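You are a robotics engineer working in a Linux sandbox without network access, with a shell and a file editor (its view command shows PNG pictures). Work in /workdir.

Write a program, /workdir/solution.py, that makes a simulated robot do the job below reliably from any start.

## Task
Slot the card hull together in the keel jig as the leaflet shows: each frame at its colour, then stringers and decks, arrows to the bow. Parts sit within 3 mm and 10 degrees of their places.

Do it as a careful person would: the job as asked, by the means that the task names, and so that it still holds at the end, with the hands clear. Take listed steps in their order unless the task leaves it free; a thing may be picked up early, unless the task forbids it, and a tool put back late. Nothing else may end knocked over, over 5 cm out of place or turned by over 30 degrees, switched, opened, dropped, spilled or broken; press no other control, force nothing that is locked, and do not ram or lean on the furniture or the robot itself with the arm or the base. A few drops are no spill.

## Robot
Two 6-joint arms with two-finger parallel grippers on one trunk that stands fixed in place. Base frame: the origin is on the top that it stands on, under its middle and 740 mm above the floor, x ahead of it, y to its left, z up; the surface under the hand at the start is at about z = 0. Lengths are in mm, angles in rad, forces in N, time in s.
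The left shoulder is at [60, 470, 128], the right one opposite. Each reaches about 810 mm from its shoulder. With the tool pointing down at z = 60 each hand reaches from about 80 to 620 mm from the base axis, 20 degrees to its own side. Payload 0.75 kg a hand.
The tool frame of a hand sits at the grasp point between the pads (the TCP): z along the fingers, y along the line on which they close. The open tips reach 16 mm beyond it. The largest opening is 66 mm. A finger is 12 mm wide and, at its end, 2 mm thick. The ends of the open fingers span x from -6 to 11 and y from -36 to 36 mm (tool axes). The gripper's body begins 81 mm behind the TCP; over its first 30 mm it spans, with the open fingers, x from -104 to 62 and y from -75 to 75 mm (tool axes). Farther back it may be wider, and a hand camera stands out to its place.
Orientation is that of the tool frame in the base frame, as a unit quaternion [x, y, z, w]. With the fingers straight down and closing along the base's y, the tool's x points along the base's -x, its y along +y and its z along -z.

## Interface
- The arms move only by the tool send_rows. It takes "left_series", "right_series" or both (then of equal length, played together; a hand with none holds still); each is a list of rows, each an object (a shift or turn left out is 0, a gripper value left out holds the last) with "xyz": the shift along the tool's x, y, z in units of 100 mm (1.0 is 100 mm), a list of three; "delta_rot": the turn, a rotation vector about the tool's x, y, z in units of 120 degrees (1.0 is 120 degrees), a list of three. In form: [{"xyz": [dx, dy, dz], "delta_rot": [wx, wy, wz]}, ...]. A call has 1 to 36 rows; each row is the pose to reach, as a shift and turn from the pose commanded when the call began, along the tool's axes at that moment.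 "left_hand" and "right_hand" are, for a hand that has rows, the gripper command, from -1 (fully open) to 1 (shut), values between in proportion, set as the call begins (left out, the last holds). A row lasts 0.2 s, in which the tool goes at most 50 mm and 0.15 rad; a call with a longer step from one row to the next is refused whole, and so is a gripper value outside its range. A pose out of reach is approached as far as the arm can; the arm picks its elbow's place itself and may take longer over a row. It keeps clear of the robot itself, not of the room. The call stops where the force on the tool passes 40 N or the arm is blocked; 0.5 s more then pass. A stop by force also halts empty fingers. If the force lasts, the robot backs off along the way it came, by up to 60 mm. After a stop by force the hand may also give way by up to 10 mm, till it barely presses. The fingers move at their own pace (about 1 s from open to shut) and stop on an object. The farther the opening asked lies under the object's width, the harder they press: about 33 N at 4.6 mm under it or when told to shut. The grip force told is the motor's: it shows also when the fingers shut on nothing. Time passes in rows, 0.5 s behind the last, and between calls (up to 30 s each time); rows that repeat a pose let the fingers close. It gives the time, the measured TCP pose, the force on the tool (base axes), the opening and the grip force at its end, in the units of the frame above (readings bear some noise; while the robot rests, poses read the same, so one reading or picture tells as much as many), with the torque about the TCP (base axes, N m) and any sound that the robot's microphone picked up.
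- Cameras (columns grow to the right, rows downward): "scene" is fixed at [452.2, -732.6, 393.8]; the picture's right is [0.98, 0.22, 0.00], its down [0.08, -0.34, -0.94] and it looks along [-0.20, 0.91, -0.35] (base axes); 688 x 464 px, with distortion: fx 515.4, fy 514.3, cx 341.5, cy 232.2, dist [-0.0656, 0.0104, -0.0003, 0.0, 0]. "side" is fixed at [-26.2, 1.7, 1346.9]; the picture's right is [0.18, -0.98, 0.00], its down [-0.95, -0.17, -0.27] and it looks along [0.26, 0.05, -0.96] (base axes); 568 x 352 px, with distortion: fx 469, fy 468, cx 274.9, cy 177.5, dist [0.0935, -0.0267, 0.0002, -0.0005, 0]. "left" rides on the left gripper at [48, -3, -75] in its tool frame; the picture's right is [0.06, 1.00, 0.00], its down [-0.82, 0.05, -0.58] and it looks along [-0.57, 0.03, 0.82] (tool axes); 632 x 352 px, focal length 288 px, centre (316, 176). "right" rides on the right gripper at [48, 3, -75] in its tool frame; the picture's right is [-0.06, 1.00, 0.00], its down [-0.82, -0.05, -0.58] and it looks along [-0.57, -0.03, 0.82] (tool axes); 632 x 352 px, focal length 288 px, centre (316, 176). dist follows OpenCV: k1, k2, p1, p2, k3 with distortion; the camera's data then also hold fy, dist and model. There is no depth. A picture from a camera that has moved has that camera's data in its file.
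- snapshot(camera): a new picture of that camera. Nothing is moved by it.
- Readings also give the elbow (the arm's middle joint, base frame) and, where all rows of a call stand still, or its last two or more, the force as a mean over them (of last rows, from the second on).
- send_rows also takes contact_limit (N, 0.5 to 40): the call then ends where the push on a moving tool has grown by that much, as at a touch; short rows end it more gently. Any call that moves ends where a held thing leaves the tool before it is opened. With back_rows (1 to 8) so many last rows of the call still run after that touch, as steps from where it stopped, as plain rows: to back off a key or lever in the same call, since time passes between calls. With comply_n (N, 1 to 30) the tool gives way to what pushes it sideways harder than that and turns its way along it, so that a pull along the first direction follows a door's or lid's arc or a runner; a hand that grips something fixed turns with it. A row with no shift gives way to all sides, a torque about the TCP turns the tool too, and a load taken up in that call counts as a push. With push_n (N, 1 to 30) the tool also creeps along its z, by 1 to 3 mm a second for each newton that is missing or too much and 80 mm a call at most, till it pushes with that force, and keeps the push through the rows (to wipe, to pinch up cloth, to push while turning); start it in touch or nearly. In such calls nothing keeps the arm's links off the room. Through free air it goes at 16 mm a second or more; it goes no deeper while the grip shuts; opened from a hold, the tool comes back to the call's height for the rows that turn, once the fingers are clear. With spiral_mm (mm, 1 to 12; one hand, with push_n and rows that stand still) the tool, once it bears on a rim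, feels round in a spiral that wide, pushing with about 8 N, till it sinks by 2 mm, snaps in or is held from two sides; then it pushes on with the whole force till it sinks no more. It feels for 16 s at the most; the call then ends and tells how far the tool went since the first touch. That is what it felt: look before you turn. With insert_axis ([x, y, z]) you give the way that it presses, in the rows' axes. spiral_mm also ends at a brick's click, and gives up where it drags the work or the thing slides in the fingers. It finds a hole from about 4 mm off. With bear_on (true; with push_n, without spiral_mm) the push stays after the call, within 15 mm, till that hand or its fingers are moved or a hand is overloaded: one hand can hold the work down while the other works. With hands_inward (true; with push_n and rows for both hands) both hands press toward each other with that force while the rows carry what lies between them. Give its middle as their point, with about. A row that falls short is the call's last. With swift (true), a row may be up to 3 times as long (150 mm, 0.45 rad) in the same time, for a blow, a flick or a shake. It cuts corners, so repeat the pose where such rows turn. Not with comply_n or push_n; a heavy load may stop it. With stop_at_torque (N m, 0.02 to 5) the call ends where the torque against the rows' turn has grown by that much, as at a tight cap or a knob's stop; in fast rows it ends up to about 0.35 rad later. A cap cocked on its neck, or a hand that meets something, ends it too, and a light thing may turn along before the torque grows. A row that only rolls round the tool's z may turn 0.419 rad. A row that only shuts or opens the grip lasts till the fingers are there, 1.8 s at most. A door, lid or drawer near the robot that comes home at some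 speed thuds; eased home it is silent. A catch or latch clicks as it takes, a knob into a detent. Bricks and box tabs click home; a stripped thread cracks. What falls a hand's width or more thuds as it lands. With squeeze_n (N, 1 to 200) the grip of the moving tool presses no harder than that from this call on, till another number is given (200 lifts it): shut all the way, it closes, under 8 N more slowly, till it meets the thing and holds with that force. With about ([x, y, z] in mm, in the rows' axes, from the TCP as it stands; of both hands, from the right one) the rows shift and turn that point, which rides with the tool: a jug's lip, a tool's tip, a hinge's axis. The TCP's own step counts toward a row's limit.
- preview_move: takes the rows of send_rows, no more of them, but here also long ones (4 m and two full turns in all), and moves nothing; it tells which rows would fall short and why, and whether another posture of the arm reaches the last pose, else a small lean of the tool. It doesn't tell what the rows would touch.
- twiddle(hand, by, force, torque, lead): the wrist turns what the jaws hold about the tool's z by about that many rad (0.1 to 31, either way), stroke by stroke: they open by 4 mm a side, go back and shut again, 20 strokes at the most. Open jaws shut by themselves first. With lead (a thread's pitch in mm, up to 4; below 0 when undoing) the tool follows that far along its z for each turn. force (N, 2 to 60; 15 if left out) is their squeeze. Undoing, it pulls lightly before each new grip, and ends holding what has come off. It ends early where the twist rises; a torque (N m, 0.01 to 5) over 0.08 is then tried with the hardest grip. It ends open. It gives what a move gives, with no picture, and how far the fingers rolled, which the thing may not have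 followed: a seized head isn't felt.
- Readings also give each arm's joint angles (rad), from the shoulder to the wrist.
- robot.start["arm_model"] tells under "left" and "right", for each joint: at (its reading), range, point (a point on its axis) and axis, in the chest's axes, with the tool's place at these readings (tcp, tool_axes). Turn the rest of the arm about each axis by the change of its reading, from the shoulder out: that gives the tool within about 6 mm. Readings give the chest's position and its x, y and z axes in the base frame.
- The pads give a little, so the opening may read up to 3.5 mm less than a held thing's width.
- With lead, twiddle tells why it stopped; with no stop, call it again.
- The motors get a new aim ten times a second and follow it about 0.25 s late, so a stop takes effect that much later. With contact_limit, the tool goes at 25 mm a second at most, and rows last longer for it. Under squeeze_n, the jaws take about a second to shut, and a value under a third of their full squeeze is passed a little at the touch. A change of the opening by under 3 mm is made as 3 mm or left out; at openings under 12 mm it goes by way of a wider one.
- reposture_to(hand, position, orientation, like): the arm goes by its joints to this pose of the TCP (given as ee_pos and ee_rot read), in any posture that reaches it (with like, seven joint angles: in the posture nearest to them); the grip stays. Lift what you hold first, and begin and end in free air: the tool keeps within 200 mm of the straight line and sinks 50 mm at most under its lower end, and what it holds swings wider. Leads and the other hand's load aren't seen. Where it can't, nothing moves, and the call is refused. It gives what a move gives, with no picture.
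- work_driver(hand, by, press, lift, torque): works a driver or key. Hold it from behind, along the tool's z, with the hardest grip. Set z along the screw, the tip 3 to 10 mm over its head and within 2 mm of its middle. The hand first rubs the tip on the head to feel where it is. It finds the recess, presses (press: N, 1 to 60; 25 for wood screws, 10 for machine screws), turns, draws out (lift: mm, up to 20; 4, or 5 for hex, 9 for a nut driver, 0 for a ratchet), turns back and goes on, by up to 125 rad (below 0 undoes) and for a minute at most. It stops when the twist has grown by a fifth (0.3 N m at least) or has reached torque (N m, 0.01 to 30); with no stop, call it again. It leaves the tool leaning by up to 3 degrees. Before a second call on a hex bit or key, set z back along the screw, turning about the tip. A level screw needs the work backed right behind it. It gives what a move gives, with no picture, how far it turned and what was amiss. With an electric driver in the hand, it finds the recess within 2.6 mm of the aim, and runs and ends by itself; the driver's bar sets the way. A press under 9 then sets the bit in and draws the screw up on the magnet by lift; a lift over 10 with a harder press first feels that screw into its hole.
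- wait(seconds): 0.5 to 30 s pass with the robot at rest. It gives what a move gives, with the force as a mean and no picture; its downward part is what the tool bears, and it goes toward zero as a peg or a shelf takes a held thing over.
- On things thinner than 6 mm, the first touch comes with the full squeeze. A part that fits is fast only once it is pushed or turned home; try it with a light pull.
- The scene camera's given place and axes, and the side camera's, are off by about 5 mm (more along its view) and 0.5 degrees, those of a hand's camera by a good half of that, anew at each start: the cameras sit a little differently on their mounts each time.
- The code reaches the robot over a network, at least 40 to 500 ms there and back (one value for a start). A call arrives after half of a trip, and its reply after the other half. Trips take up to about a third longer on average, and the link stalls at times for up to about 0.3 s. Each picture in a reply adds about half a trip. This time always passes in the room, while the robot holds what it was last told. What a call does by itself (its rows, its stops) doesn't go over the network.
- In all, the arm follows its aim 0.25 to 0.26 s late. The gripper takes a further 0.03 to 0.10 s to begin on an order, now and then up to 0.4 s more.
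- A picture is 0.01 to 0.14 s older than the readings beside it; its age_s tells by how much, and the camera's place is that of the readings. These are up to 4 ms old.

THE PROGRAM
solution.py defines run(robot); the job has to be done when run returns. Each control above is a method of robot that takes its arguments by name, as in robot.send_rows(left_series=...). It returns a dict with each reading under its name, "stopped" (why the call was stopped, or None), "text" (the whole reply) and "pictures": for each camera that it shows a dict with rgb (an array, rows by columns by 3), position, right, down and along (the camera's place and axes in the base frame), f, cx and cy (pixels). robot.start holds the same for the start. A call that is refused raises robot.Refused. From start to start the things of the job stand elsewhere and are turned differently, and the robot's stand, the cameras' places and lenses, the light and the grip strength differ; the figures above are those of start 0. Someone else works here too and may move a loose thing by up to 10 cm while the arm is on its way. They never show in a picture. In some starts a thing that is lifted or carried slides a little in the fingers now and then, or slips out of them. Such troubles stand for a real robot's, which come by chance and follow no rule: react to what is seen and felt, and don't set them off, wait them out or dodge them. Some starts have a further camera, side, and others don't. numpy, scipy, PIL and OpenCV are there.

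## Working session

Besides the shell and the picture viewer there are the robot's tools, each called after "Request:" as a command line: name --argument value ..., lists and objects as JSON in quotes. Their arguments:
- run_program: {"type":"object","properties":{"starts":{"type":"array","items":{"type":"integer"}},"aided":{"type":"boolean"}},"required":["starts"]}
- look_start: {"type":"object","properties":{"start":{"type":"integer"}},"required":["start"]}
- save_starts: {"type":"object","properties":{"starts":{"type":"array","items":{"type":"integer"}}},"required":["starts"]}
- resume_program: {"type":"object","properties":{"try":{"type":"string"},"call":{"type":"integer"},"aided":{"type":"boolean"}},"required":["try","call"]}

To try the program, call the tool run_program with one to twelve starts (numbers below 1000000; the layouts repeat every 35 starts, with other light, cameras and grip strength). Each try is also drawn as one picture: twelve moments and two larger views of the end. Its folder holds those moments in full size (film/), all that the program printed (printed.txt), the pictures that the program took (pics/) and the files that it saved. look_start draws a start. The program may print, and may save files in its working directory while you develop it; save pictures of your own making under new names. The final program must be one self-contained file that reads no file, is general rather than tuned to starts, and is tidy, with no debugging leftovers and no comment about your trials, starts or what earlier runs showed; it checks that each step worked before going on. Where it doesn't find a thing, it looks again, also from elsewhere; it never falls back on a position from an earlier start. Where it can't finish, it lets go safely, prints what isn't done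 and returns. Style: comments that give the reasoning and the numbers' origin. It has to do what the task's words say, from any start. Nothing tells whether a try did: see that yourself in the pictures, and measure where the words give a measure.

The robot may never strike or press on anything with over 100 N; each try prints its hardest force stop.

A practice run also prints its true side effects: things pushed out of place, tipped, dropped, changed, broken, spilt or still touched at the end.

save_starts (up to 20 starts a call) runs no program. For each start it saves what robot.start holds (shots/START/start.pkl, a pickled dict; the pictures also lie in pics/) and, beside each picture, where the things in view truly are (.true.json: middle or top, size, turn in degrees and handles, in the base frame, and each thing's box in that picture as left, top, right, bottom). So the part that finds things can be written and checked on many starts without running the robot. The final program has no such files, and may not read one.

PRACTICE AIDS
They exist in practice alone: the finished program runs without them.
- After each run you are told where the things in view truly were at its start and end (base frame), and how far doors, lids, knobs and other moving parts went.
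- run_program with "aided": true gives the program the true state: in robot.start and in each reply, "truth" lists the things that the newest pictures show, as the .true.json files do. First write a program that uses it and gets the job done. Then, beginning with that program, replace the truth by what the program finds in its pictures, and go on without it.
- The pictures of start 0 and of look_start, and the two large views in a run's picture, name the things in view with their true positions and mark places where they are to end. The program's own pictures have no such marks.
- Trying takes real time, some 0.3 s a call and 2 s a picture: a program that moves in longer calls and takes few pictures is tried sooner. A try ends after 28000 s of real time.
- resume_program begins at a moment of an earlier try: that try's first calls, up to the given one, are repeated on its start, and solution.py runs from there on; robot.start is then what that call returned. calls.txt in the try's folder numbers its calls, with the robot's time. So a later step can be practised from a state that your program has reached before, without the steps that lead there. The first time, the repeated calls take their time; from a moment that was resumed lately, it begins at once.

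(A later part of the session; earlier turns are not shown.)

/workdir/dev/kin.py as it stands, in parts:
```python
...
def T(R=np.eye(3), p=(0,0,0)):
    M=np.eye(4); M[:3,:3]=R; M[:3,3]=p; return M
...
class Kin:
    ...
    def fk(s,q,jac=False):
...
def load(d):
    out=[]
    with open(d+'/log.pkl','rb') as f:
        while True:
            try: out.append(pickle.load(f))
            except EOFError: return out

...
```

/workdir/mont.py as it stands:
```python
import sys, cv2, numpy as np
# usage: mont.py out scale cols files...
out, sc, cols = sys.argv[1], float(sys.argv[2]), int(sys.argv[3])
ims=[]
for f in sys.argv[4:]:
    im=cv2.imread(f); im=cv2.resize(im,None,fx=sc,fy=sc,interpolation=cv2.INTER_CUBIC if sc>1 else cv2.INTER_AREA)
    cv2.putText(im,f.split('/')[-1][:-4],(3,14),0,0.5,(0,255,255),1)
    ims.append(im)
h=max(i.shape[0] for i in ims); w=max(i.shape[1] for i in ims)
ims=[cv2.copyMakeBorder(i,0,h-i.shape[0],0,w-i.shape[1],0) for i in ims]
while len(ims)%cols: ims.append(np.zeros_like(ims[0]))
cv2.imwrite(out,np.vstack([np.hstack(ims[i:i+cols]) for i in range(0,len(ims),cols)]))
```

Request:
run_program --starts '[0,13,5]'

```text
start 0: the program ran to its end; ended at 187 s after 114 calls; force stops 0; side effects: none; picture: runs/005_start0/film.png
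truly, at the start (base frame, mm): keel middle [523.0, 75.0, 36.0], turned -90.0 degrees; red frame middle [385.0, 30.0, 31.0], turned -90.0 degrees; orange frame middle [385.0, 190.0, 31.0], turned -90.0 degrees; yellow frame middle [385.0, -50.0, 31.0], turned -90.0 degrees; green frame middle [385.0, 110.0, 31.0], turned -90.0 degrees; teal frame middle [385.0, 230.0, 31.0], turned -90.0 degrees; blue frame middle [385.0, -90.0, 31.0], turned -90.0 degrees; purple frame middle [385.0, 150.0, 31.0], turned -90.0 degrees; pink frame middle [385.0, -10.0, 31.0], turned -90.0 degrees; black frame middle [385.0, 70.0, 31.0], turned -90.0 degrees; stringer middle [459.0, 70.0, 14.0], turned -90.0 degrees; stringer middle [491.0, 63.0, 14.0], turned -90.0 degrees; bow deck middle [378.0, -201.0, 10.0], turned -116.0 degrees; fore deck middle [395.0, 367.0, 10.0], turned 103.0 degrees; middle deck middle [161.0, -228.0, 10.0], turned 58.0 degrees; stern deck middle [110.0, 288.0, 10.0], turned 93.0 degrees
truly, at the end (base frame, mm): keel middle [523.0, 75.0, 36.0], turned -90.0 degrees; red frame middle [385.0, 30.0, 31.0], turned -90.0 degrees; orange frame middle [385.0, 190.0, 31.0], turned -90.0 degrees; yellow frame middle [385.0, -50.0, 31.0], turned -90.0 degrees; green frame middle [385.0, 110.0, 31.0], turned -90.0 degrees; teal frame middle [385.0, 230.0, 31.0], turned -90.0 degrees; blue frame middle [385.0, -90.0, 31.0], turned -90.0 degrees; purple frame middle [385.0, 150.0, 31.0], turned -90.0 degrees; pink frame middle [385.0, -10.0, 31.0], turned -90.0 degrees; black frame middle [385.0, 70.0, 31.0], turned -90.0 degrees; stringer middle [459.0, 70.0, 14.0], turned -90.0 degrees; stringer middle [491.0, 63.0, 14.0], turned -90.0 degrees; bow deck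 middle [378.0, -201.0, 10.0], turned -116.0 degrees; fore deck middle [395.0, 367.0, 10.0], turned 103.0 degrees; middle deck middle [161.0, -228.0, 10.0], turned 58.0 degrees; stern deck middle [110.0, 288.0, 10.0], turned 93.0 degrees
150.9, -353.0, 396.0]
chest position: [-0.2, -0.2, 128.0]
chest axes: [[1.0, 0.0, 0.0], [0.0, 1.0, 0.0], [0.0, 0.0, 1.0]]
time: 181.4
left_ee_pos: [437.0, 157.9, 128.5]
left_ee_rot: [0.702, 0.696, -0.116, 0.097]
left_force: [-11.6, 6.5, -2.0]
left_mean force: [-12.59, 7.39, -2.4]
left_wrist_torque: [-0.16, -0.18, 0.09]
left_opening: 65.9
left_grip_force: 0.1
left_joint angles: [0.585, 0.377, 0.0, 1.415, 0.283, 1.216, -1.077]
left_elbow: [197.9, 377.8, 385.0]
right_ee_pos: [436.6, -156.8, 128.4]
right_ee_rot: [0.702, -0.696, -0.116, -0.097]
right_force: [-11.7, -7.2, -1.9]
right_mean force: [-13.16, -7.89, -1.89]
right_wrist_torque: [0.07, -0.01, 0.0]
right_opening: 65.9
right_grip_force: 0.1
right_joint angles: [0.586, 0.377, 0.0, 1.414, 0.284, 1.216, -1.075]
right_elbow: [198.0, -378.1, 384.8]
left joints allow a turn about the tool's z of: [1.92, -4.014]
right joints allow a turn about the tool's z of: [4.014, -1.92]
chest position: [-0.2, -0.2, 128.0]
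chest axes: [[1.0, 0.0, 0.0], [0.0, 1.0, 0.0], [0.0, 0.0, 1.0]] 133.7932164669037
time: 182.3
left_ee_pos: [437.1, 158.0, 128.5]
left_ee_rot: [0.702, 0.696, -0.115, 0.098]
left_force: [-10.6, 6.9, -1.9]
left_wrist_torque: [-0.12, -0.16, 0.11]
left_opening: 65.9
left_grip_force: 0.0
left_joint angles: [0.585, 0.377, 0.0, 1.415, 0.283, 1.216, -1.077]
left_elbow: [197.9, 377.8, 385.0]
right_ee_pos: [436.8, -156.8, 128.4]
right_ee_rot: [0.702, -0.696, -0.116, -0.097]
right_force: [-11.4, -7.1, -0.9]
right_wrist_torque: [0.09, 0.0, -0.03]
right_opening: 65.9
right_grip_force: 0.1
right_joint angles: [0.586, 0.379, 0.0, 1.414, 0.284, 1.216, -1.075]
right_elbow: [198.0, -378.1, 384.8]
chest position: [-0.2, -0.2, 128.0]
chest axes: [[1.0, 0.0, 0.0], [0.0, 1.0, 0.0], [0.0, 0.0, 1.0]] [438.9 156.7 134.4]
time: 183.2
left_ee_pos: [437.2, 158.0, 128.5]
left_ee_rot: [0.702, 0.696, -0.115, 0.098]
left_force: [-9.9, 5.6, -1.8]
left_wrist_torque: [-0.13, -0.18, 0.09]
left_opening: 65.9
left_grip_force: 0.0
left_joint angles: [0.585, 0.377, 0.0, 1.414, 0.283, 1.216, -1.077]
left_elbow: [197.9, 377.8, 385.0]
right_ee_pos: [436.9, -156.8, 128.4]
right_ee_rot: [0.702, -0.696, -0.116, -0.097]
right_force: [-4.9, -2.4, 1.4]
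right_wrist_torque: [0.03, 0.02, 0.0]
right_opening: 65.9
right_grip_force: 0.0
right_joint angles: [0.586, 0.379, 0.0, 1.414, 0.283, 1.216, -1.075]
right_elbow: [198.0, -378.1, 384.8]
chest position: [-0.2, -0.2, 128.0]
chest axes: [[1.0, 0.0, 0.0], [0.0, 1.0, 0.0], [0.0, 0.0, 1.0]] [ 438.9 -156.7  134.4]

start 13: the program ran to its end; ended at 183 s after 114 calls; force stops 0; side effects: none; picture: runs/005_start13/film.png
truly, at the start (base frame, mm): keel middle [473.0, 75.0, 36.0], turned -90.0 degrees; red frame middle [335.0, 30.0, 31.0], turned -90.0 degrees; orange frame middle [335.0, 190.0, 31.0], turned -90.0 degrees; yellow frame middle [335.0, -50.0, 31.0], turned -90.0 degrees; green frame middle [335.0, 110.0, 31.0], turned -90.0 degrees; teal frame middle [335.0, 230.0, 31.0], turned -90.0 degrees; blue frame middle [335.0, -90.0, 31.0], turned -90.0 degrees; purple frame middle [335.0, 150.0, 31.0], turned -90.0 degrees; pink frame middle [335.0, -10.0, 31.0], turned -90.0 degrees; black frame middle [335.0, 70.0, 31.0], turned -90.0 degrees; stringer middle [409.0, 70.0, 14.0], turned -90.0 degrees; stringer middle [441.0, 70.0, 14.0], turned -90.0 degrees; bow deck middle [295.0, -247.0, 10.0], turned 78.0 degrees; fore deck middle [271.0, 407.0, 10.0], turned -32.0 degrees; middle deck middle [138.0, -271.0, 10.0], turned -72.0 degrees; stern deck middle [115.0, 129.0, 10.0], turned 46.0 degrees
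truly, at the end (base frame, mm): keel middle [473.0, 75.0, 36.0], turned -90.0 degrees; red frame middle [335.0, 30.0, 31.0], turned -90.0 degrees; orange frame middle [335.0, 190.0, 31.0], turned -90.0 degrees; yellow frame middle [335.0, -50.0, 31.0], turned -90.0 degrees; green frame middle [335.0, 110.0, 31.0], turned -90.0 degrees; teal frame middle [335.0, 230.0, 31.0], turned -90.0 degrees; blue frame middle [335.0, -90.0, 31.0], turned -90.0 degrees; purple frame middle [335.0, 150.0, 31.0], turned -90.0 degrees; pink frame middle [335.0, -10.0, 31.0], turned -90.0 degrees; black frame middle [335.0, 70.0, 31.0], turned -90.0 degrees; stringer middle [409.0, 70.0, 14.0], turned -90.0 degrees; stringer middle [441.0, 70.0, 14.0], turned -90.0 degrees; bow deck middle [295.0, -247.0, 10.0], turned 78.0 degrees; fore deck middle [271.0, 407.0, 10.0], turned -32.0 degrees; middle deck middle [138.0, -271.0, 10.0], turned -72.0 degrees; stern deck middle [115.0, 129.0, 10.0], turned 46.0 degrees
: [146.8, -393.0, 411.1]
chest position: [0.0, -0.1, 127.9]
chest axes: [[1.0, 0.0, 0.0], [0.0, 1.0, 0.0], [0.0, 0.0, 1.0]]
time: 177.9
left_ee_pos: [437.1, 158.4, 128.1]
left_ee_rot: [0.701, 0.697, -0.116, 0.096]
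left_force: [-11.7, 6.8, -1.3]
left_mean force: [-12.66, 7.4, -1.96]
left_wrist_torque: [-0.08, -0.01, 0.05]
left_opening: 66.0
left_grip_force: 0.1
left_joint angles: [0.583, 0.377, 0.0, 1.417, 0.284, 1.215, -1.077]
left_elbow: [198.0, 379.1, 385.0]
right_ee_pos: [436.8, -158.2, 127.9]
right_ee_rot: [0.703, -0.696, -0.115, -0.095]
right_force: [-9.2, -5.1, -0.7]
right_mean force: [-10.2, -6.21, -1.96]
right_wrist_torque: [0.14, -0.11, -0.08]
right_opening: 66.0
right_grip_force: 0.0
right_joint angles: [0.585, 0.379, 0.0, 1.414, 0.281, 1.22, -1.075]
right_elbow: [199.1, -377.9, 385.0]
left joints allow a turn about the tool's z of: [1.92, -4.014]
right joints allow a turn about the tool's z of: [4.014, -1.92]
chest position: [0.0, -0.1, 127.9]
chest axes: [[1.0, 0.0, 0.0], [0.0, 1.0, 0.0], [0.0, 0.0, 1.0]] 135.09190011024475
time: 178.7
left_ee_pos: [436.5, 159.2, 127.8]
left_ee_rot: [0.703, 0.696, -0.115, 0.094]
left_force: [-14.0, 9.0, -3.1]
left_wrist_torque: [-0.19, -0.21, 0.16]
left_opening: 66.0
left_grip_force: 0.1
left_joint angles: [0.583, 0.377, 0.0, 1.417, 0.283, 1.22, -1.079]
left_elbow: [198.0, 379.1, 385.0]
right_ee_pos: [436.9, -158.2, 127.9]
right_ee_rot: [0.703, -0.696, -0.115, -0.095]
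right_force: [-8.8, -4.8, -0.9]
right_wrist_torque: [0.12, -0.09, -0.06]
right_opening: 66.0
right_grip_force: 0.0
right_joint angles: [0.585, 0.379, 0.0, 1.414, 0.281, 1.22, -1.075]
right_elbow: [199.1, -377.9, 385.0]
chest position: [0.0, -0.1, 127.9]
chest axes: [[1.0, 0.0, 0.0], [0.0, 1.0, 0.0], [0.0, 0.0, 1.0]] [439.  156.7 134.4]
time: 179.6
left_ee_pos: [436.6, 159.1, 127.9]
left_ee_rot: [0.703, 0.696, -0.115, 0.094]
left_force: [-13.8, 8.5, -3.8]
left_wrist_torque: [-0.19, -0.2, 0.18]
left_opening: 66.0
left_grip_force: 0.0
left_joint angles: [0.583, 0.377, 0.0, 1.417, 0.283, 1.22, -1.079]
left_elbow: [199.0, 379.0, 385.1]
right_ee_pos: [436.9, -158.3, 128.0]
right_ee_rot: [0.703, -0.696, -0.115, -0.095]
right_force: [-8.0, -5.7, -1.0]
right_wrist_torque: [0.12, -0.09, -0.06]
right_opening: 66.0
right_grip_force: 0.0
right_joint angles: [0.585, 0.379, 0.0, 1.414, 0.281, 1.22, -1.075]
right_elbow: [199.1, -377.9, 385.0]
chest position: [0.0, -0.1, 127.9]
chest axes: [[1.0, 0.0, 0.0], [0.0, 1.0, 0.0], [0.0, 0.0, 1.0]] [ 439.  -156.7  134.4]

start 5: the program ran to its end; ended at 187 s after 114 calls; force stops 0; side effects: none; picture: runs/005_start5/film.png
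truly, at the start (base frame, mm): keel middle [473.0, 75.0, 36.0], turned -90.0 degrees; red frame middle [335.0, 30.0, 31.0], turned -90.0 degrees; orange frame middle [335.0, 190.0, 31.0], turned -90.0 degrees; yellow frame middle [335.0, -50.0, 31.0], turned -90.0 degrees; green frame middle [335.0, 110.0, 31.0], turned -90.0 degrees; teal frame middle [335.0, 230.0, 31.0], turned -90.0 degrees; blue frame middle [335.0, -90.0, 31.0], turned -90.0 degrees; purple frame middle [335.0, 150.0, 31.0], turned -90.0 degrees; pink frame middle [335.0, -10.0, 31.0], turned -90.0 degrees; black frame middle [335.0, 70.0, 31.0], turned -90.0 degrees; stringer middle [409.0, 70.0, 14.0], turned -90.0 degrees; stringer middle [441.0, 70.0, 14.0], turned -90.0 degrees; bow deck middle [357.0, -222.0, 10.0], turned 157.0 degrees; fore deck middle [377.0, 471.0, 10.0], turned -110.0 degrees; middle deck middle [153.0, -208.0, 10.0], turned -66.0 degrees; stern deck middle [149.0, 327.0, 10.0], turned 8.0 degrees
truly, at the end (base frame, mm): keel middle [473.0, 75.0, 36.0], turned -90.0 degrees; red frame middle [335.0, 30.0, 31.0], turned -90.0 degrees; orange frame middle [335.0, 190.0, 31.0], turned -90.0 degrees; yellow frame middle [335.0, -50.0, 31.0], turned -90.0 degrees; green frame middle [335.0, 110.0, 31.0], turned -90.0 degrees; teal frame middle [335.0, 230.0, 31.0], turned -90.0 degrees; blue frame middle [335.0, -90.0, 31.0], turned -90.0 degrees; purple frame middle [335.0, 150.0, 31.0], turned -90.0 degrees; pink frame middle [335.0, -10.0, 31.0], turned -90.0 degrees; black frame middle [335.0, 70.0, 31.0], turned -90.0 degrees; stringer middle [409.0, 70.0, 14.0], turned -90.0 degrees; stringer middle [441.0, 70.0, 14.0], turned -90.0 degrees; bow deck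 middle [357.0, -222.0, 10.0], turned 157.0 degrees; fore deck middle [377.0, 471.0, 10.0], turned -110.0 degrees; middle deck middle [153.0, -208.0, 10.0], turned -66.0 degrees; stern deck middle [149.0, 327.0, 10.0], turned 8.0 degrees
[166.9, -326.0, 376.1]
chest position: [0.0, -0.0, 127.9]
chest axes: [[1.0, 0.0, 0.0], [0.0, 1.0, 0.0], [0.0, 0.0, 1.0]]
time: 181.8
left_ee_pos: [435.9, 158.4, 128.0]
left_ee_rot: [0.702, 0.696, -0.115, 0.098]
left_force: [-11.0, 7.2, -1.6]
left_mean force: [-12.4, 7.48, -1.58]
left_wrist_torque: [-0.04, 0.07, 0.04]
left_opening: 65.9
left_grip_force: 0.0
left_joint angles: [0.585, 0.374, 0.0, 1.422, 0.283, 1.213, -1.079]
left_elbow: [197.1, 379.1, 385.9]
right_ee_pos: [437.0, -158.1, 126.9]
right_ee_rot: [0.702, -0.696, -0.115, -0.096]
right_force: [-10.0, -7.3, -3.0]
right_mean force: [-12.09, -7.77, -2.33]
right_wrist_torque: [0.12, 0.06, -0.04]
right_opening: 65.9
right_grip_force: 0.1
right_joint angles: [0.585, 0.379, 0.0, 1.417, 0.283, 1.215, -1.077]
right_elbow: [199.0, -378.2, 385.1]
left joints allow a turn about the tool's z of: [1.92, -4.014]
right joints allow a turn about the tool's z of: [4.014, -1.92]
chest position: [0.0, -0.0, 127.9]
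chest axes: [[1.0, 0.0, 0.0], [0.0, 1.0, 0.0], [0.0, 0.0, 1.0]] 136.89392280578613
time: 182.7
left_ee_pos: [436.0, 158.4, 128.0]
left_ee_rot: [0.702, 0.696, -0.115, 0.098]
left_force: [-12.1, 8.3, -2.4]
left_wrist_torque: [-0.04, 0.06, 0.01]
left_opening: 65.9
left_grip_force: 0.1
left_joint angles: [0.585, 0.374, 0.0, 1.421, 0.283, 1.213, -1.079]
left_elbow: [198.0, 378.8, 385.9]
right_ee_pos: [437.1, -158.1, 126.9]
right_ee_rot: [0.702, -0.696, -0.115, -0.096]
right_force: [-9.7, -6.3, -1.6]
right_wrist_torque: [0.12, 0.0, -0.05]
right_opening: 65.9
right_grip_force: 0.2
right_joint angles: [0.585, 0.379, 0.0, 1.417, 0.283, 1.215, -1.077]
right_elbow: [199.0, -378.2, 385.1]
chest position: [0.0, -0.0, 127.9]
chest axes: [[1.0, 0.0, 0.0], [0.0, 1.0, 0.0], [0.0, 0.0, 1.0]] [439.  156.7 134.4]
time: 183.6
left_ee_pos: [436.7, 158.7, 127.2]
left_ee_rot: [0.702, 0.696, -0.114, 0.095]
left_force: [-16.1, 11.3, -4.5]
left_wrist_torque: [-0.29, -0.27, 0.1]
left_opening: 65.9
left_grip_force: 0.0
left_joint angles: [0.585, 0.377, 0.0, 1.419, 0.279, 1.215, -1.077]
left_elbow: [198.1, 378.0, 384.9]
right_ee_pos: [437.3, -158.0, 127.0]
right_ee_rot: [0.702, -0.696, -0.115, -0.096]
right_force: [-7.1, -5.0, -0.9]
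right_wrist_torque: [0.07, 0.15, -0.02]
right_opening: 65.9
right_grip_force: 0.2
right_joint angles: [0.585, 0.379, 0.0, 1.417, 0.283, 1.215, -1.077]
right_elbow: [199.0, -378.2, 385.1]
chest position: [0.0, -0.0, 127.9]
chest axes: [[1.0, 0.0, 0.0], [0.0, 1.0, 0.0], [0.0, 0.0, 1.0]] [ 439.  -156.7  134.4]
```

```bash
ls /workdir/runs
```

```text
003_start0
004_start13
005_start0
005_start13
005_start5
```

```bash
cd /workdir/dev; cat > t2.py <<'E'
from kin import *
np.set_printoptions(suppress=True,linewidth=220,precision=1)
import sys
for d in ('005_start0','005_start5'):
  L=load('../runs/'+d); st=L[0][2]; K={c:Kin(st,c) for c in('left','right')}
  print(d,st['left_ee_pos'],st['left_ee_rot'],L[1][2]['left_ee_pos'],L[1][2]['left_ee_rot'])
  N=[r for n,k,r in L if n=='note']
  for h in('left',):
    prev=None
    for i,(tag,E,t) in enumerate(N):
        qc,qf,qr,F=E[h]
        if tag=='go': print('q',qr.round(2),K[h].fk(qr,True)[1][2].round(0)[1:5])
        if i<36 or i>95: print(f'{str(tag):12s}',t,'mv',(1000*(qf-(prev if prev is not None else qf))).round(0),'e',(1000*(qf-qc)).round(0),'er',(1000*(qr-qc)).round(0),F)
        prev=qf
E
python t2.py
```

```text
005_start0 [325.0, 140.8, 221.2] [0.0, 1.0, 0.005, -0.004] [325.2, 140.9, 217.6] [0.001, 1.0, 0.005, -0.003]
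q [ 0.9 -0.2  2.   0.   1.3  0.9] [-290. -280.   -0.    6.]
go           7.3 mv [0. 0. 0. 0. 0. 0.] e [ 1. 24.  0.  1.  6. -2.] er [ 1. 25. -0. -1.  6. -0.] [7.2, -10.3, 2.6]
(1, 3)       8.6 mv [  9. -32.  20.  13. -17.  17.] e [-0. 27. -0. -7.  3.  1.] er [-1. 27. -1. -5.  4.  1.] [8.6, -9.5, 2.1]
(-1, 3)      9.8 mv [-14.  38. -24. -32.  18. -23.] e [ 6. -5. 16.  2. -8.  8.] er [ 5. -5. 17.  2. -7. 10.] [-7.1, 6.8, -4.9]
(1, 1)       10.7 mv [ 15. -37.  20.  28. -13.  23.] e [  1.  27.  -4. -11.   9.   1.] er [-1. 27. -3. -9.  7.  1.] [8.2, -8.7, 2.4]
(-1, 1)      11.6 mv [-19.  41. -23. -22.  15. -29.] e [ 1. -2. 13.  7. -6.  2.] er [ 2. -2. 13.  7. -5.  3.] [-7.2, 7.6, -5.4]
(1, 6)       13.5 mv [ 16. -40.  24.  29. -16.  26.] e [-3. 28. -3. -3.  8. -2.] er [-2. 28. -3. -4.  7. -1.] [10.2, -8.3, 2.2]
(1.2, 1)     14.4 mv [ 2. -6.  3.  5. -3.  1.] e [-2. 29. -4. -2.  8. -5.] er [-3. 30. -3. -2.  7. -4.] [9.2, -9.4, 1.9]
(1.3, 1)     15.3 mv [ 3. -6.  7.  1. -5.  4.] e [-1. 26.  1. -3.  4. -2.] er [-0. 24.  2. -4.  5. -1.] [9.3, -8.5, 1.7]
(-1, 6)      17.2 mv [-19.  46. -26. -42.  20. -31.] e [  3.  -8.  21.   1. -11.   1.] er [  4.  -7.  20.   0. -10.   1.] [-7.8, 7.8, -4.5]
(-1.2, 1)    18.1 mv [ -4.  14. -13.  -1.   9.  -2.] e [ 1. -1. 12.  4. -5.  2.] er [-0. -2. 14.  4. -6.  1.] [-7.7, 6.0, -4.1]
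(-1.3, 1)    19.0 mv [-2.  4. -1. -6.  0. -2.] e [-0. -1. 13.  1. -6.  2.] er [ 1. -2. 14.  1. -6.  2.] [-6.3, 5.8, -3.1]
hold         21.7 mv [-1. -0. -1.  1. -0. -1.] e [-1. -1. 13.  2. -6.  0.] er [ 1.  0. 12.  1. -4.  2.] [-4.9, 5.8, -1.3]
q [1.  0.1 1.8 0.  1.3 1. ] [-369. -286.   -0.    3.]
go           27.2 mv [ 187.  218. -273.   25.   25.  186.] e [ -4.   3.  11.   1.   0. -10.] er [-4.  4. 12. -1.  0. -9.] [-4.9, 11.1, -3.7]
(1, 3)       28.5 mv [11. -3.  4. 15. -7. 21.] e [-3. 35. -4. -4.  8. -4.] er [-3. 35. -5. -5.  8. -2.] [8.5, -13.0, 1.9]
(-1, 3)      29.7 mv [-16.  39. -25. -33.  18. -23.] e [ 2.  4. 11.  3. -4.  3.] er [ 1.  4. 11.  3. -3.  4.] [-7.5, 10.9, -4.2]
(1, 1)       30.6 mv [ 16. -39.  29.  30. -22.  24.] e [-2. 35.  1. -7.  4. -3.] er [-1. 35.  1. -7.  4. -2.] [8.8, -11.7, 3.0]
(-1, 1)      31.5 mv [-17.  34. -23. -28.  18. -26.] e [ 1. -1. 18.  6. -8.  1.] er [ 1. -2. 18.  5. -8.  0.] [-7.6, 10.5, -5.3]
(1, 6)       33.5 mv [ 15. -34.  20.  34. -18.  22.] e [-4. 36. -2. -0.  3. -7.] er [-5. 35. -3.  0.  4. -7.] [8.7, -12.1, 2.2]
(1.2, 1)     34.4 mv [ 1. -8.  8.  3. -5.  0.] e [-5. 34.  2. -1.  1. -9.] er [-5. 34.  2. -1.  0. -8.] [8.8, -13.1, 2.6]
(1.3, 1)     35.2 mv [ 1. -2.  0.  1. -0. -1.] e [ -5.  36.  -0.  -2.   3. -12.] er [-4. 36.  2. -3.  2. -9.] [7.4, -11.7, 0.2]
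(-1, 6)      37.1 mv [-19.  48. -33. -38.  26. -25.] e [-1.  3. 13.  6. -6. -2.] er [ 0.  2. 14.  7. -7. -3.] [-7.4, 10.6, -4.4]
(-1.2, 1)    38.0 mv [-0.  7. -3. -9.  3. -0.] e [ 1.  3. 14.  1. -6.  1.] er [ 0.  4. 15.  2. -4.  0.] [-7.7, 11.1, -2.9]
(-1.3, 1)    38.9 mv [-0.  1. -1. -0.  1. -0.] e [ 2.  0. 15.  3. -7.  2.] er [ 1.  1. 15.  4. -5.  2.] [-5.9, 9.8, -1.9]
hold         41.6 mv [-0.  1. -2. -0.  1. -0.] e [ 1.  1. 13.  3. -6.  2.] er [ 1.  1. 13.  4. -5.  2.] [-4.8, 6.7, -1.7]
q [ 0.9  0.1  1.9 -0.4  1.   1. ] [-412. -330.  -59.  -37.]
go           47.1 mv [-164.  -42.  115. -366. -343.   13.] e [ 6. 31.  4.  1.  3.  4.] er [ 4. 30.  4.  3.  3.  1.] [8.4, -12.2, -0.1]
(1, 3)       48.4 mv [  8. -31.  14.  11. -10.  18.] e [ 3. 36. -2. -8.  8.  7.] er [ 4. 35. -2. -8.  7.  7.] [9.6, -12.1, 0.8]
(-1, 3)      49.6 mv [-20.  34. -21. -29.  14. -31.] e [ 3. -0. 17.  3. -8.  6.] er [ 3.  0. 17.  4. -7.  4.] [-8.8, 8.8, -4.0]
(1, 1)       50.6 mv [ 15. -38.  25.  34. -18.  23.] e [-2. 32.  2. -3.  5. -1.] er [-1. 32.  1. -5.  6.  0.] [10.0, -10.2, 0.8]
(-1, 1)      51.5 mv [-16.  35. -22. -32.  16. -20.] e [ 2. -2. 20.  4. -9.  9.] er [ 2. -3. 20.  4. -9.  6.] [-8.9, 8.7, -3.0]
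(1, 6)       53.4 mv [ 17. -36.  26.  33. -20.  20.] e [-0. 31.  6. -3.  1. -1.] er [-1. 32.  5. -5.  0.  0.] [9.6, -11.3, 0.9]
(1.2, 1)     54.2 mv [ 2. -7.  2.  1. -3.  6.] e [-0. 31.  4. -6.  1.  2.] er [ 1. 30.  2. -7.  2.  2.] [9.4, -10.7, 1.5]
(1.3, 1)     55.1 mv [ 2. -0.  0. -0.  1.  2.] e [ 1. 34.  2. -9.  3.  2.] er [ 1. 34.  2. -9.  4.  1.] [7.6, -7.3, -2.8]
(-1, 6)      57.0 mv [-22.  48. -33. -34.  24. -30.] e [ 2.  1. 15.  3. -7.  6.] er [ 2.  2. 13.  2. -5.  6.] [-8.2, 9.3, -3.7]
(-1.2, 1)    58.0 mv [-2.  9. -7. -2.  8. -2.] e [ 2.  4. 12.  5. -2.  7.] er [ 2.  2. 12.  5. -5.  7.] [-8.9, 8.8, -3.3]
(-1.3, 1)    58.9 mv [ -4.   1.  -2.   1.   2. -13.] e [-1.  2. 12.  9. -2. -4.] er [-0.  2. 12.  7. -4. -3.] [-8.5, 9.8, -4.0]
hold         61.6 mv [-1.  1. -2.  0.  1. -1.] e [-1.  3. 10.  9. -1. -6.] er [-0.  2. 10.  7. -2. -5.] [-7.0, 7.7, -1.5]
q [ 0.6  0.1  1.8 -0.3  0.9  0.8] [-441. -349.  -48.  -56.]
q [ 0.5 -0.1  2.  -0.   1.3 -1.1] [-305. -281.   -1.    5.]
q [ 0.4 -0.5  2.5  0.6  1.  -1.4] [-214. -311.   83.  -11.]
q [ 1.1 -0.3  2.2  0.   1.2  1.1] [-248. -279.    1.    2.]
q [ 1.4  0.   2.  -0.6  1.1  1.6] [-354. -289.  -87.    8.]
q [ 0.6  0.3  1.4  0.3  1.2 -1.1] [-483. -329.   53.  -30.]
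go           166.8 mv [ -746.   266.  -520.   900.    77. -2649.] e [ 4.  4. 14. -9. -1.  8.] er [  4.   5.  12. -11.   1.  10.] [-11.6, 7.8, -1.5]
(1, 3)       168.1 mv [  2.  -1.   8.  23. -11.   1.] e [-4. 39.  2. -6.  3. -6.] er [-6. 40. -1. -7.  5. -5.] [15.0, -9.6, 1.7]
(-1, 3)      169.4 mv [-16.  31. -20. -30.  17. -27.] e [ -0.  -0.  22.   4. -10.  -4.] er [ 0.  1. 19.  3. -9. -5.] [-12.9, 7.6, -3.8]
(1, 1)       170.4 mv [ 17. -28.  18.  30. -11.  32.] e [-3. 42. -0. -6.  9. -1.] er [-4. 41. -1. -7.  9. -3.] [16.2, -9.3, 1.5]
(-1, 1)      171.3 mv [-12.  28. -15. -35.  10. -25.] e [  4.  -1.  24.  -2. -11.   4.] er [  4.  -1.  25.  -4. -11.   6.] [-13.7, 7.4, -4.0]
(1, 6)       173.2 mv [ 13. -32.  25.  36. -21.  22.] e [-3. 37.  9. -6. -2. -5.] er [-2. 38.  6. -7. -0. -3.] [17.1, -9.1, 2.7]
(1.2, 1)     174.1 mv [ 3. -2. -2.  6.  2.  5.] e [-2. 42.  4. -4.  3. -3.] er [-3. 41.  3. -6.  3. -3.] [13.4, -8.4, -0.5]
(1.3, 1)     175.0 mv [ 1. -3.  1. -2. -2.  1.] e [-2. 43.  3. -8.  3. -3.] er [-2. 44.  1. -8.  4. -4.] [10.9, -6.2, -1.8]
(-1, 6)      176.8 mv [-19.  39. -33. -38.  27. -26.] e [ 2.  2. 16. -0. -5.  6.] er [ 2.  1. 16.  2. -4.  2.] [-14.6, 8.3, -3.7]
(-1.2, 1)    177.8 mv [-3.  8. -4. -5.  5. -8.] e [ 2.  2. 16. -2. -3.  1.] er [ 0.  1. 15. -1. -2.  2.] [-14.0, 8.5, -3.7]
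(-1.3, 1)    178.7 mv [-2.  5. -5. -0.  2.  1.] e [ 1.  4. 13. -0. -2.  3.] er [ 0.  3. 13.  1. -4.  2.] [-14.1, 8.3, -4.5]
hold         181.4 mv [-1.  1. -1.  3. -1. -2.] e [-1.  5. 12.  3. -3.  1.] er [ 0.  5. 11.  1. -4.  2.] [-11.6, 6.5, -2.0]
(1, 6)       185.1 mv [ 22. -44.  29.  35. -18.  32.] e [-2. 42. -5. -9. 13. -1.] er [-4. 41. -5. -7. 12. -5.] [16.1, -9.8, 1.3]
(-1, 6)      186.9 mv [-16.  34. -24. -27.  14. -26.] e [ 2.  6. 11.  4. -2.  3.] er [ 2.  5. 12.  2. -4.  2.] [-12.8, 6.7, -1.8]
005_start5 [327.5, 135.9, 220.8] [-0.001, 1.0, 0.005, -0.004] [328.3, 135.2, 216.2] [-0.001, 1.0, 0.004, -0.003]
q [ 0.9 -0.2  2.   0.   1.3  0.9] [-290. -279.   -0.    7.]
go           7.2 mv [0. 0. 0. 0. 0. 0.] e [ 2. 28. -4. -2.  9.  3.] er [ 2. 28. -3. -1.  8.  3.] [10.6, -11.6, 3.0]
(1, 3)       8.6 mv [  9. -34.  22.  21. -21.  13.] e [ 2. 29. -2. -1.  3.  1.] er [ 1. 30. -3. -2.  4.  2.] [10.3, -11.0, 3.8]
(-1, 3)      9.9 mv [-18.  37. -19. -36.  21. -29.] e [ 4. -4. 20.  3. -6.  2.] er [ 4. -3. 18.  3. -7.  1.] [-9.2, 9.0, -5.3]
(1, 1)       10.9 mv [ 15. -40.  17.  37. -18.  30.] e [-2. 26. -3.  1.  5.  1.] er [-1. 27. -4.  0.  6.  1.] [10.2, -9.5, 4.5]
(-1, 1)      11.8 mv [-17.  43. -21. -33.  21. -34.] e [ 1. -1. 15.  8. -4. -2.] er [ 2. -0. 15.  7. -3. -2.] [-9.1, 8.5, -5.3]
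(1, 6)       13.8 mv [ 14. -40.  29.  32. -29.  27.] e [-5. 29.  4. -1. -3. -5.] er [-4. 30.  3. -2. -1. -6.] [10.6, -10.8, 3.1]
(1.2, 1)     14.7 mv [ 3. -9.  4.  2. -3.  1.] e [-3. 26.  4. -2. -3. -8.] er [-3. 27.  4. -4. -2. -6.] [10.6, -11.0, 3.4]
(1.3, 1)     15.5 mv [ 5. -3.  1. -2.  0.  5.] e [ 1. 27.  3. -6. -1. -4.] er [-0. 26.  4. -4. -0. -4.] [8.7, -9.0, 0.5]
(-1, 6)      17.5 mv [-21.  52. -35. -37.  32. -27.] e [ 2. -2. 14.  3. -3.  4.] er [ 4. -2. 15.  2. -3.  4.] [-9.3, 9.3, -6.4]
(-1.2, 1)    18.4 mv [-2.  9. -5. -7.  3. -2.] e [ 3.  0. 14.  0. -3.  6.] er [ 4. -0. 14. -1. -3.  6.] [-10.7, 9.3, -7.0]
(-1.3, 1)    19.3 mv [-2. -1. -1. -2.  0.  0.] e [ 2. -4. 15.  1. -4.  7.] er [ 1. -4. 14.  1. -4.  5.] [-6.8, 5.2, -2.2]
hold         22.0 mv [-1.  0. -1.  1. -1. -4.] e [ 0. -4. 14.  2. -5.  4.] er [ 1. -4. 14.  1. -4.  5.] [-6.3, 5.1, -1.4]
q [1.  0.1 1.8 0.  1.3 1. ] [-368. -286.   -0.    4.]
go           27.5 mv [ 186.  222. -274.   22.   27.  188.] e [-3.  4. 12. -2.  4. -4.] er [-4.  4. 12. -1.  3. -6.] [-7.5, 13.1, -4.8]
(1, 3)       28.7 mv [  8.  -4.   7.  22. -15.  12.] e [-5. 34. -1. -0.  3. -7.] er [-5. 34. -1. -2.  2. -7.] [8.6, -14.3, 2.1]
(-1, 3)      30.0 mv [-12.  31. -17. -36.  17. -21.] e [  3.  -4.  21.   4. -10.   2.] er [ 3. -3. 21.  3. -8.  2.] [-8.9, 13.4, -5.5]
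(1, 1)       31.0 mv [ 13. -31.  18.  33. -18.  23.] e [-4. 35. -0. -3.  3. -6.] er [-5. 35. -1. -2.  2. -7.] [8.9, -14.7, 3.0]
(-1, 1)      31.9 mv [-20.  33. -16. -28.  16. -28.] e [ -4.  -2.  24.   9. -11.  -4.] er [ -4.  -3.  23.   9. -10.  -5.] [-9.0, 12.7, -4.6]
(1, 6)       33.8 mv [ 20. -37.  21.  30. -21.  34.] e [-4. 31.  4. -1. -2. -0.] er [-3. 30.  6. -2. -1.  0.] [9.3, -14.5, 2.7]
(1.2, 1)     34.7 mv [ 5. -1.  2.  0. -1.  5.] e [-1. 37.  2. -5.  1.  2.] er [-2. 37.  2. -6.  0.  2.] [5.1, -8.2, -3.3]
(1.3, 1)     35.5 mv [ 0. -9.  1.  5. -1. -1.] e [-2. 32.  1. -2.  1. -1.] er [-1. 32.  2. -3.  1.  1.] [8.7, -14.5, 2.3]
(-1, 6)      37.4 mv [-17.  50. -29. -43.  25. -30.] e [ 4.  2. 18.  2. -9.  4.] er [  5.   2.  18.   2. -10.   4.] [-8.5, 13.7, -4.5]
(-1.2, 1)    38.3 mv [ 0. 11. -8. -8.  7.  0.] e [ 6.  6. 13. -2. -5.  7.] er [ 5.  5. 13. -1. -4.  7.] [-8.1, 13.0, -5.8]
(-1.3, 1)    39.2 mv [-4.  0. -1.  3.  0. -5.] e [ 3.  3. 14.  2. -6.  4.] er [ 3.  2. 13.  1. -5.  4.] [-8.9, 12.6, -4.4]
hold         41.9 mv [ 1.  1. -2. -2.  1.  1.] e [ 4.  3. 12.  0. -6.  5.] er [ 3.  4. 12.  2. -5.  4.] [-7.3, 9.9, -3.9]
q [ 0.9  0.1  1.8 -0.4  1.   1. ] [-414. -330.  -58.  -37.]
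go           47.4 mv [-170.  -40.  110. -356. -340.    8.] e [ 2. 35. -3.  9.  6.  2.] er [ 2. 36. -3. 11.  6.  2.] [10.2, -14.2, 0.5]
(1, 3)       48.6 mv [  6. -33.  17.  10. -13.  13.] e [-2. 38. -5. -1.  8.  0.] er [-3. 38. -6. -0.  7.  1.] [13.0, -12.4, 1.3]
(-1, 3)      49.9 mv [-14.  39. -24. -34.  20. -26.] e [ 4.  6. 11.  5. -2.  4.] er [ 3.  6. 11.  5. -3.  3.] [-12.0, 11.7, -4.2]
(1, 1)       50.8 mv [ 10. -40.  28.  31. -24.  21.] e [-6. 36. -1. -4.  4. -5.] er [-6. 38. -2. -4.  6. -4.] [11.0, -12.2, 2.1]
(-1, 1)      51.7 mv [-13.  31. -15. -32.  15. -21.] e [  1.  -3.  24.   5. -11.   4.] er [ -0.  -2.  24.   5. -12.   5.] [-10.3, 11.6, -4.4]
(1, 6)       53.6 mv [ 15. -31.  11.  33. -15.  19.] e [-4. 36. -4. -3.  3. -6.] er [-4. 36. -4. -2.  4. -6.] [11.5, -14.4, 1.5]
(1.2, 1)     54.5 mv [ 0. -7.  6.  7. -3.  1.] e [-6. 35. -3.  0.  3. -8.] er [-6. 34. -3. -1.  3. -5.] [11.6, -13.3, 2.3]
(1.3, 1)     55.3 mv [ 3. -0.  1. -1.  1.  3.] e [-4. 38. -4. -3.  5. -7.] er [-4. 37. -3. -3.  5. -6.] [11.3, -11.8, 1.8]
(-1, 6)      57.2 mv [-14.  38. -21. -43.  26. -21.] e [ 4. -4. 21.  1. -3.  7.] er [ 3. -2. 20.  3. -3.  7.] [-10.2, 10.1, -4.2]
(-1.2, 1)    58.1 mv [-1.  6. -3. -2.  7. -3.] e [ 5. -5. 22.  3.  0.  7.] er [ 5. -4. 21.  4. -1.  6.] [-11.0, 11.7, -3.7]
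(-1.3, 1)    59.0 mv [-5.  4. -2.  2. -3. -5.] e [ 1. -5. 22.  7. -4.  3.] er [ 3. -5. 21.  6. -2.  4.] [-10.8, 10.6, -3.5]
hold         61.7 mv [-1.  1. -4.  1.  3. -2.] e [ 0. -4. 18.  8. -1.  1.] er [ 1. -3. 17.  6. -2.  4.] [-7.7, 8.2, -2.2]
q [ 0.6  0.1  1.8 -0.3  0.9  0.8] [-441. -350.  -47.  -57.]
q [ 0.5 -0.1  2.  -0.   1.3 -1.1] [-306. -281.   -1.    5.]
q [ 0.4 -0.5  2.5  0.6  1.  -1.4] [-215. -312.   83.  -12.]
q [ 1.1 -0.3  2.2  0.   1.2  1.1] [-247. -278.    0.    2.]
q [ 1.4  0.   2.  -0.6  1.1  1.6] [-353. -288.  -87.    8.]
q [ 0.6  0.3  1.4  0.3  1.2 -1.1] [-482. -329.   53.  -31.]
go           167.4 mv [ -748.   267.  -524.   898.    85. -2659.] e [  4.   1.  19. -10.  -4.   5.] er [ 4.  1. 17. -9. -3.  4.] [-16.7, 10.0, -5.7]
(1, 3)       168.6 mv [ 3.  0.  4. 22. -8.  6.] e [-3. 36.  3. -8.  3. -4.] er [-4. 36.  2. -6.  5. -4.] [17.6, -11.0, 2.3]
(-1, 3)      169.9 mv [-12.  39. -30. -33.  23. -18.] e [ 5.  5. 13. -1. -4.  8.] er [ 4.  5. 12. -1. -2.  9.] [-17.5, 10.3, -4.5]
(1, 1)       170.8 mv [ 10. -31.  22.  33. -21.  15.] e [-6. 44. -4. -8.  5. -6.] er [-6. 45. -7. -8.  9. -6.] [17.9, -11.2, 3.4]
(-1, 1)      171.7 mv [-12.  28. -21. -30.  20. -15.] e [ 3.  2. 15.  2. -5.  9.] er [ 2.  3. 12.  3. -2.  9.] [-17.5, 10.1, -5.9]
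(1, 6)       173.7 mv [ 16. -31.  27.  36. -22.  20.] e [-1. 40.  1. -2.  3. -1.] er [-2. 40.  2. -2.  2. -0.] [17.7, -11.7, 2.8]
(1.2, 1)     174.6 mv [ 1. -3.  0.  0. -0.  2.] e [-2. 45. -2. -6.  6. -3.] er [-3. 43. -2. -6.  5. -2.] [15.5, -10.0, 0.4]
(1.3, 1)     175.5 mv [ 1. -6.  4.  4. -2.  5.] e [-2. 42. -0. -4.  5.  1.] er [-2. 42.  0. -3.  4.  0.] [18.3, -11.6, 2.1]
(-1, 6)      177.3 mv [-21.  38. -24. -37.  22. -37.] e [ 0. -1. 22.  5. -8. -2.] er [ 0. -1. 21.  8. -7. -2.] [-17.7, 10.5, -4.7]
(-1.2, 1)    178.2 mv [-1. 11. -6. -9.  6.  0.] e [ 1.  3. 19.  0. -5.  2.] er [ 0.  3. 18.  1. -5.  1.] [-17.5, 10.3, -3.4]
(-1.3, 1)    179.1 mv [-1.  1. -1. -2.  0. -0.] e [ 1.  0. 20.  0. -6.  3.] er [ 0. -0. 20.  2. -7.  0.] [-13.4, 8.0, -1.9]
hold         181.8 mv [-1. -1.  2.  1. -4. -2.] e [  0.  -0.  21.   2. -10.   1.] er [ 0.  2. 18.  2. -7.  0.] [-11.0, 7.2, -1.6]
(1, 6)       185.4 mv [ 18. -36.  22.  42. -18.  28.] e [-4. 44. -2. -2.  6. -5.] er [-4. 43. -3. -2.  7. -2.] [18.7, -11.2, 2.5]
(-1, 6)      187.3 mv [-15.  28. -22. -34.  24. -26.] e [ 1.  2. 15.  4. -0. -2.] er [ 0.  3. 14.  4.  1. -2.] [-16.4, 10.8, -4.4]
```

```bash
cd /workdir/dev; cat > t2.py <<'E'
from kin import *
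np.set_printoptions(suppress=True,linewidth=220,precision=2)
import sys
R=[];X=[]
for d in ('005_start0','005_start5','005_start13'):
  L=load('../runs/'+d); st=L[0][2]; K={c:Kin(st,c) for c in('left','right')}
  N=[r for n,k,r in L if n=='note']
  for h in('left','right'):
    for b in range(9):
        B=N[12*b:12*b+12]; J=K[h].fk(B[0][1][h][0],True)[1]
        e=np.array([E[h][1]-E[h][0] for _,E,_ in B]); tau=np.array([J[:3].T@E[h][3]/1000 for _,E,_ in B])
        p,m=[1,3,5,6,7],[2,4,8,9,10]; r=e.copy(); r[p]-=e[p].mean(0); r[m]-=e[m].mean(0)
        R.append((r@J.T*[1,1,1,1000,1000,1000])[1:11]); X.append(np.r_[J[2,1:5],1000*e[p].mean(0),1000*e[m].mean(0)])
R=np.array(R); print(R.std(0)); print(np.corrcoef(R.reshape(-1,6).T)); print(R[0],R[1])
print('lag',[np.corrcoef(R[:,:-1,k].ravel(),R[:,1:,k].ravel())[0,1].round(2) for k in range(6)])
X=np.array(X).reshape(6,9,-1); s=np.array([1,-1,1,1,-1,1])
mid=(X[...,4:10]+X[...,10:])/2; half=(X[...,10:]-X[...,4:10])/2*s
print(np.c_[X[::2,:,:4].mean(0),mid[::2].mean(0),half[::2].mean(0)].round(1)); print(np.c_[X[1::2,:,:4].mean(0),mid[1::2].mean(0),half[1::2].mean(0)].round(1)); print(mid.mean(1),half.mean(1))
E
python t2.py
```

```text
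[[0.45 0.52 0.82 1.79 2.32 2.19]
 [0.48 0.5  0.48 2.   1.51 2.53]
 [0.58 0.63 0.63 2.09 2.15 1.75]
 [0.48 0.66 0.65 2.5  2.38 2.1 ]
 [0.41 0.33 0.42 1.86 2.04 1.6 ]
 [0.35 0.32 0.52 2.15 2.02 1.63]
 [0.39 0.35 0.49 2.22 2.01 2.22]
 [0.34 0.42 0.36 1.81 1.76 1.97]
 [0.33 0.42 0.47 1.8  1.79 1.71]
 [0.43 0.4  0.41 2.11 1.92 1.85]]
[[ 1.   -0.02 -0.02 -0.07 -0.01 -0.05]
 [-0.02  1.   -0.02  0.06  0.09 -0.02]
 [-0.02 -0.02  1.   -0.04 -0.16  0.04]
 [-0.07  0.06 -0.04  1.   -0.05 -0.12]
 [-0.01  0.09 -0.16 -0.05  1.    0.  ]
 [-0.05 -0.02  0.04 -0.12  0.    1.  ]]
[[ 0.05 -0.02 -0.46 -0.31 -2.07  1.07]
 [-0.59 -0.44  0.31 -0.56 -2.43  0.93]
 [ 0.55  0.29  0.65  3.73 -4.04 -0.84]
 [-0.18 -0.76  0.24 -2.47  3.42  0.87]
 [ 0.05  0.1   0.23 -0.32  1.95  1.09]
 [ 0.01 -0.36  0.15 -1.3   2.87 -1.08]
 [-0.66 -0.02 -0.57 -1.81  1.29 -0.23]
 [-0.66  0.94 -0.42 -0.51 -2.61 -3.02]
 [ 0.37 -0.17  0.12  0.53  2.16  1.04]
 [ 1.06  0.42 -0.24  3.01 -0.53  0.18]] [[-0.22 -0.16  1.07  1.23 -0.65  1.5 ]
 [ 0.02 -0.52  0.01  1.55  0.42  0.97]
 [-0.01  0.42 -0.43  3.24 -2.63  1.47]
 [-0.47  0.29  0.08 -2.43  0.41  0.99]
 [-0.01 -0.56  0.26 -2.75  1.34  1.39]
 [ 0.01  0.24 -0.39 -1.64  1.04 -0.69]
 [ 0.22  0.05 -0.5  -0.08  0.89 -3.68]
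 [ 0.23 -0.13 -0.19 -0.39  2.29 -1.04]
 [ 0.42  0.28 -0.37  2.42 -1.62 -0.95]
 [-0.2   0.07  0.46 -1.15 -1.5   0.03]]
lag [np.float64(0.06), np.float64(0.16), np.float64(0.12), np.float64(-0.1), np.float64(0.06), np.float64(0.0)]
[[-290.7 -287.9    0.1    0.     0.2   12.3    7.8    0.1   -1.2    0.2    1.5   15.     7.8    3.1    4.1    2.7]
 [-372.2 -290.9    0.1    0.    -0.2   18.1    7.3    0.2   -1.3   -0.4    2.3   16.6    7.3    2.8    4.4    3.1]
 [-413.8 -340.4  -60.3  -43.8    0.    17.3    7.9    0.6    0.3    1.7    2.1   18.1    9.1    4.5    4.4    2.6]
 [-445.1 -354.8  -47.   -60.7   -0.1   18.7    7.1    2.     1.2   -0.4    2.5   18.4    9.     2.6    5.1    3.8]
 [-304.1 -288.    -0.1    0.    -1.6   14.5    6.2   -0.6   -1.6   -1.4    2.7   15.1    8.1    2.9    5.1    3. ]
 [-214.8 -318.    84.6  -15.6   -3.3    6.9    7.5   -2.8    0.3   -3.8    2.5   11.     8.     3.4    4.8    1.9]
 [-250.6 -281.9    0.1    0.    -1.8   11.3    6.2    0.5   -0.7   -1.6    2.4   13.1    7.6    3.4    4.2    2.8]
 [-358.2 -293.9  -88.9    4.7   -0.5   16.     7.9    1.7   -1.4    2.5    2.5   17.2    8.9    3.4    4.9    3. ]
 [-485.9 -333.2   55.4  -33.4   -0.6   21.4    9.1   -2.4   -1.1    0.1    2.5   19.5    7.8    3.     4.2    2.8]]
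[[-290.7 -287.9    0.     0.1   -0.1   12.6    5.5   -0.2    0.9   -0.2    2.2   15.5    9.2    3.1    4.7    3. ]
 [-372.2 -290.9    0.     0.1   -0.3   17.8    6.2   -0.     0.2    0.3    2.3   18.4    9.3    2.8    4.1    3.2]
 [-413.8 -340.4  -60.4  -43.7   -1.2   17.8    6.6    2.9    1.4   -1.9    2.3   17.6    8.3    3.2    3.7    2.5]
 [-445.  -354.9  -47.1  -60.6   -1.8   18.2    7.9    2.1    0.3   -2.1    2.8   18.4    8.5    2.7    2.9    4.4]
 [-304.1 -288.1   -0.1    0.    -2.5   13.7    7.7   -1.2   -2.3   -1.8    1.8   16.1    9.7    2.9    5.     2.6]
 [-214.8 -318.1   84.7  -15.6   -3.5    8.     7.    -2.6   -0.6   -4.     2.1   12.1    8.8    3.4    4.3    2.2]
 [-250.6 -281.9    0.     0.1   -1.9    9.6    7.9   -0.3   -1.2   -1.5    1.9   13.8    8.6    3.     4.5    2.1]
 [-358.1 -293.9  -88.9    4.8   -0.1   15.     8.5    2.    -1.5    2.1    2.7   17.     8.9    3.3    3.9    3. ]
 [-485.9 -333.3   55.4  -33.4   -1.5   22.7    6.8   -2.7    0.5   -0.7    2.    19.4    8.5    3.8    3.9    2.2]]
[[-0.82 14.62  7.41 -0.53 -0.43 -0.52]
 [-1.56 16.02  5.81 -0.47  0.09 -1.27]
 [-0.39 15.43  7.82  0.12 -1.19  0.03]
 [-0.82 14.63  8.03  0.08 -0.64 -0.52]
 [-1.43 15.41  7.1   0.17 -0.19 -0.52]
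 [-1.94 14.48  7.52  0.44 -0.17 -1.47]] [[ 1.98 15.27  7.32  3.69  5.17  2.61]
 [ 2.55 17.53  8.37  3.12  3.92  2.3 ]
 [ 2.95 16.23  9.27  2.95  4.52  2.89]
 [ 1.89 15.96  9.11  3.64  4.01  2.8 ]
 [ 2.07 16.47  7.98  3.06  4.05  3.03]
 [ 2.25 15.95  9.11  2.68  4.42  3.28]]
```

```bash
cd /workdir
python mont.py v/a.png 0.45 6 $(for s in $(seq 0 34); do echo shots/$s/pics/000_scene.png; done); ls shots/0/pics
```

```text
000_left.json
000_left.png
000_left.true.json
000_right.json
000_right.png
000_right.true.json
000_scene.json
000_scene.png
000_scene.true.json
000_side.json
000_side.png
000_side.true.json
```

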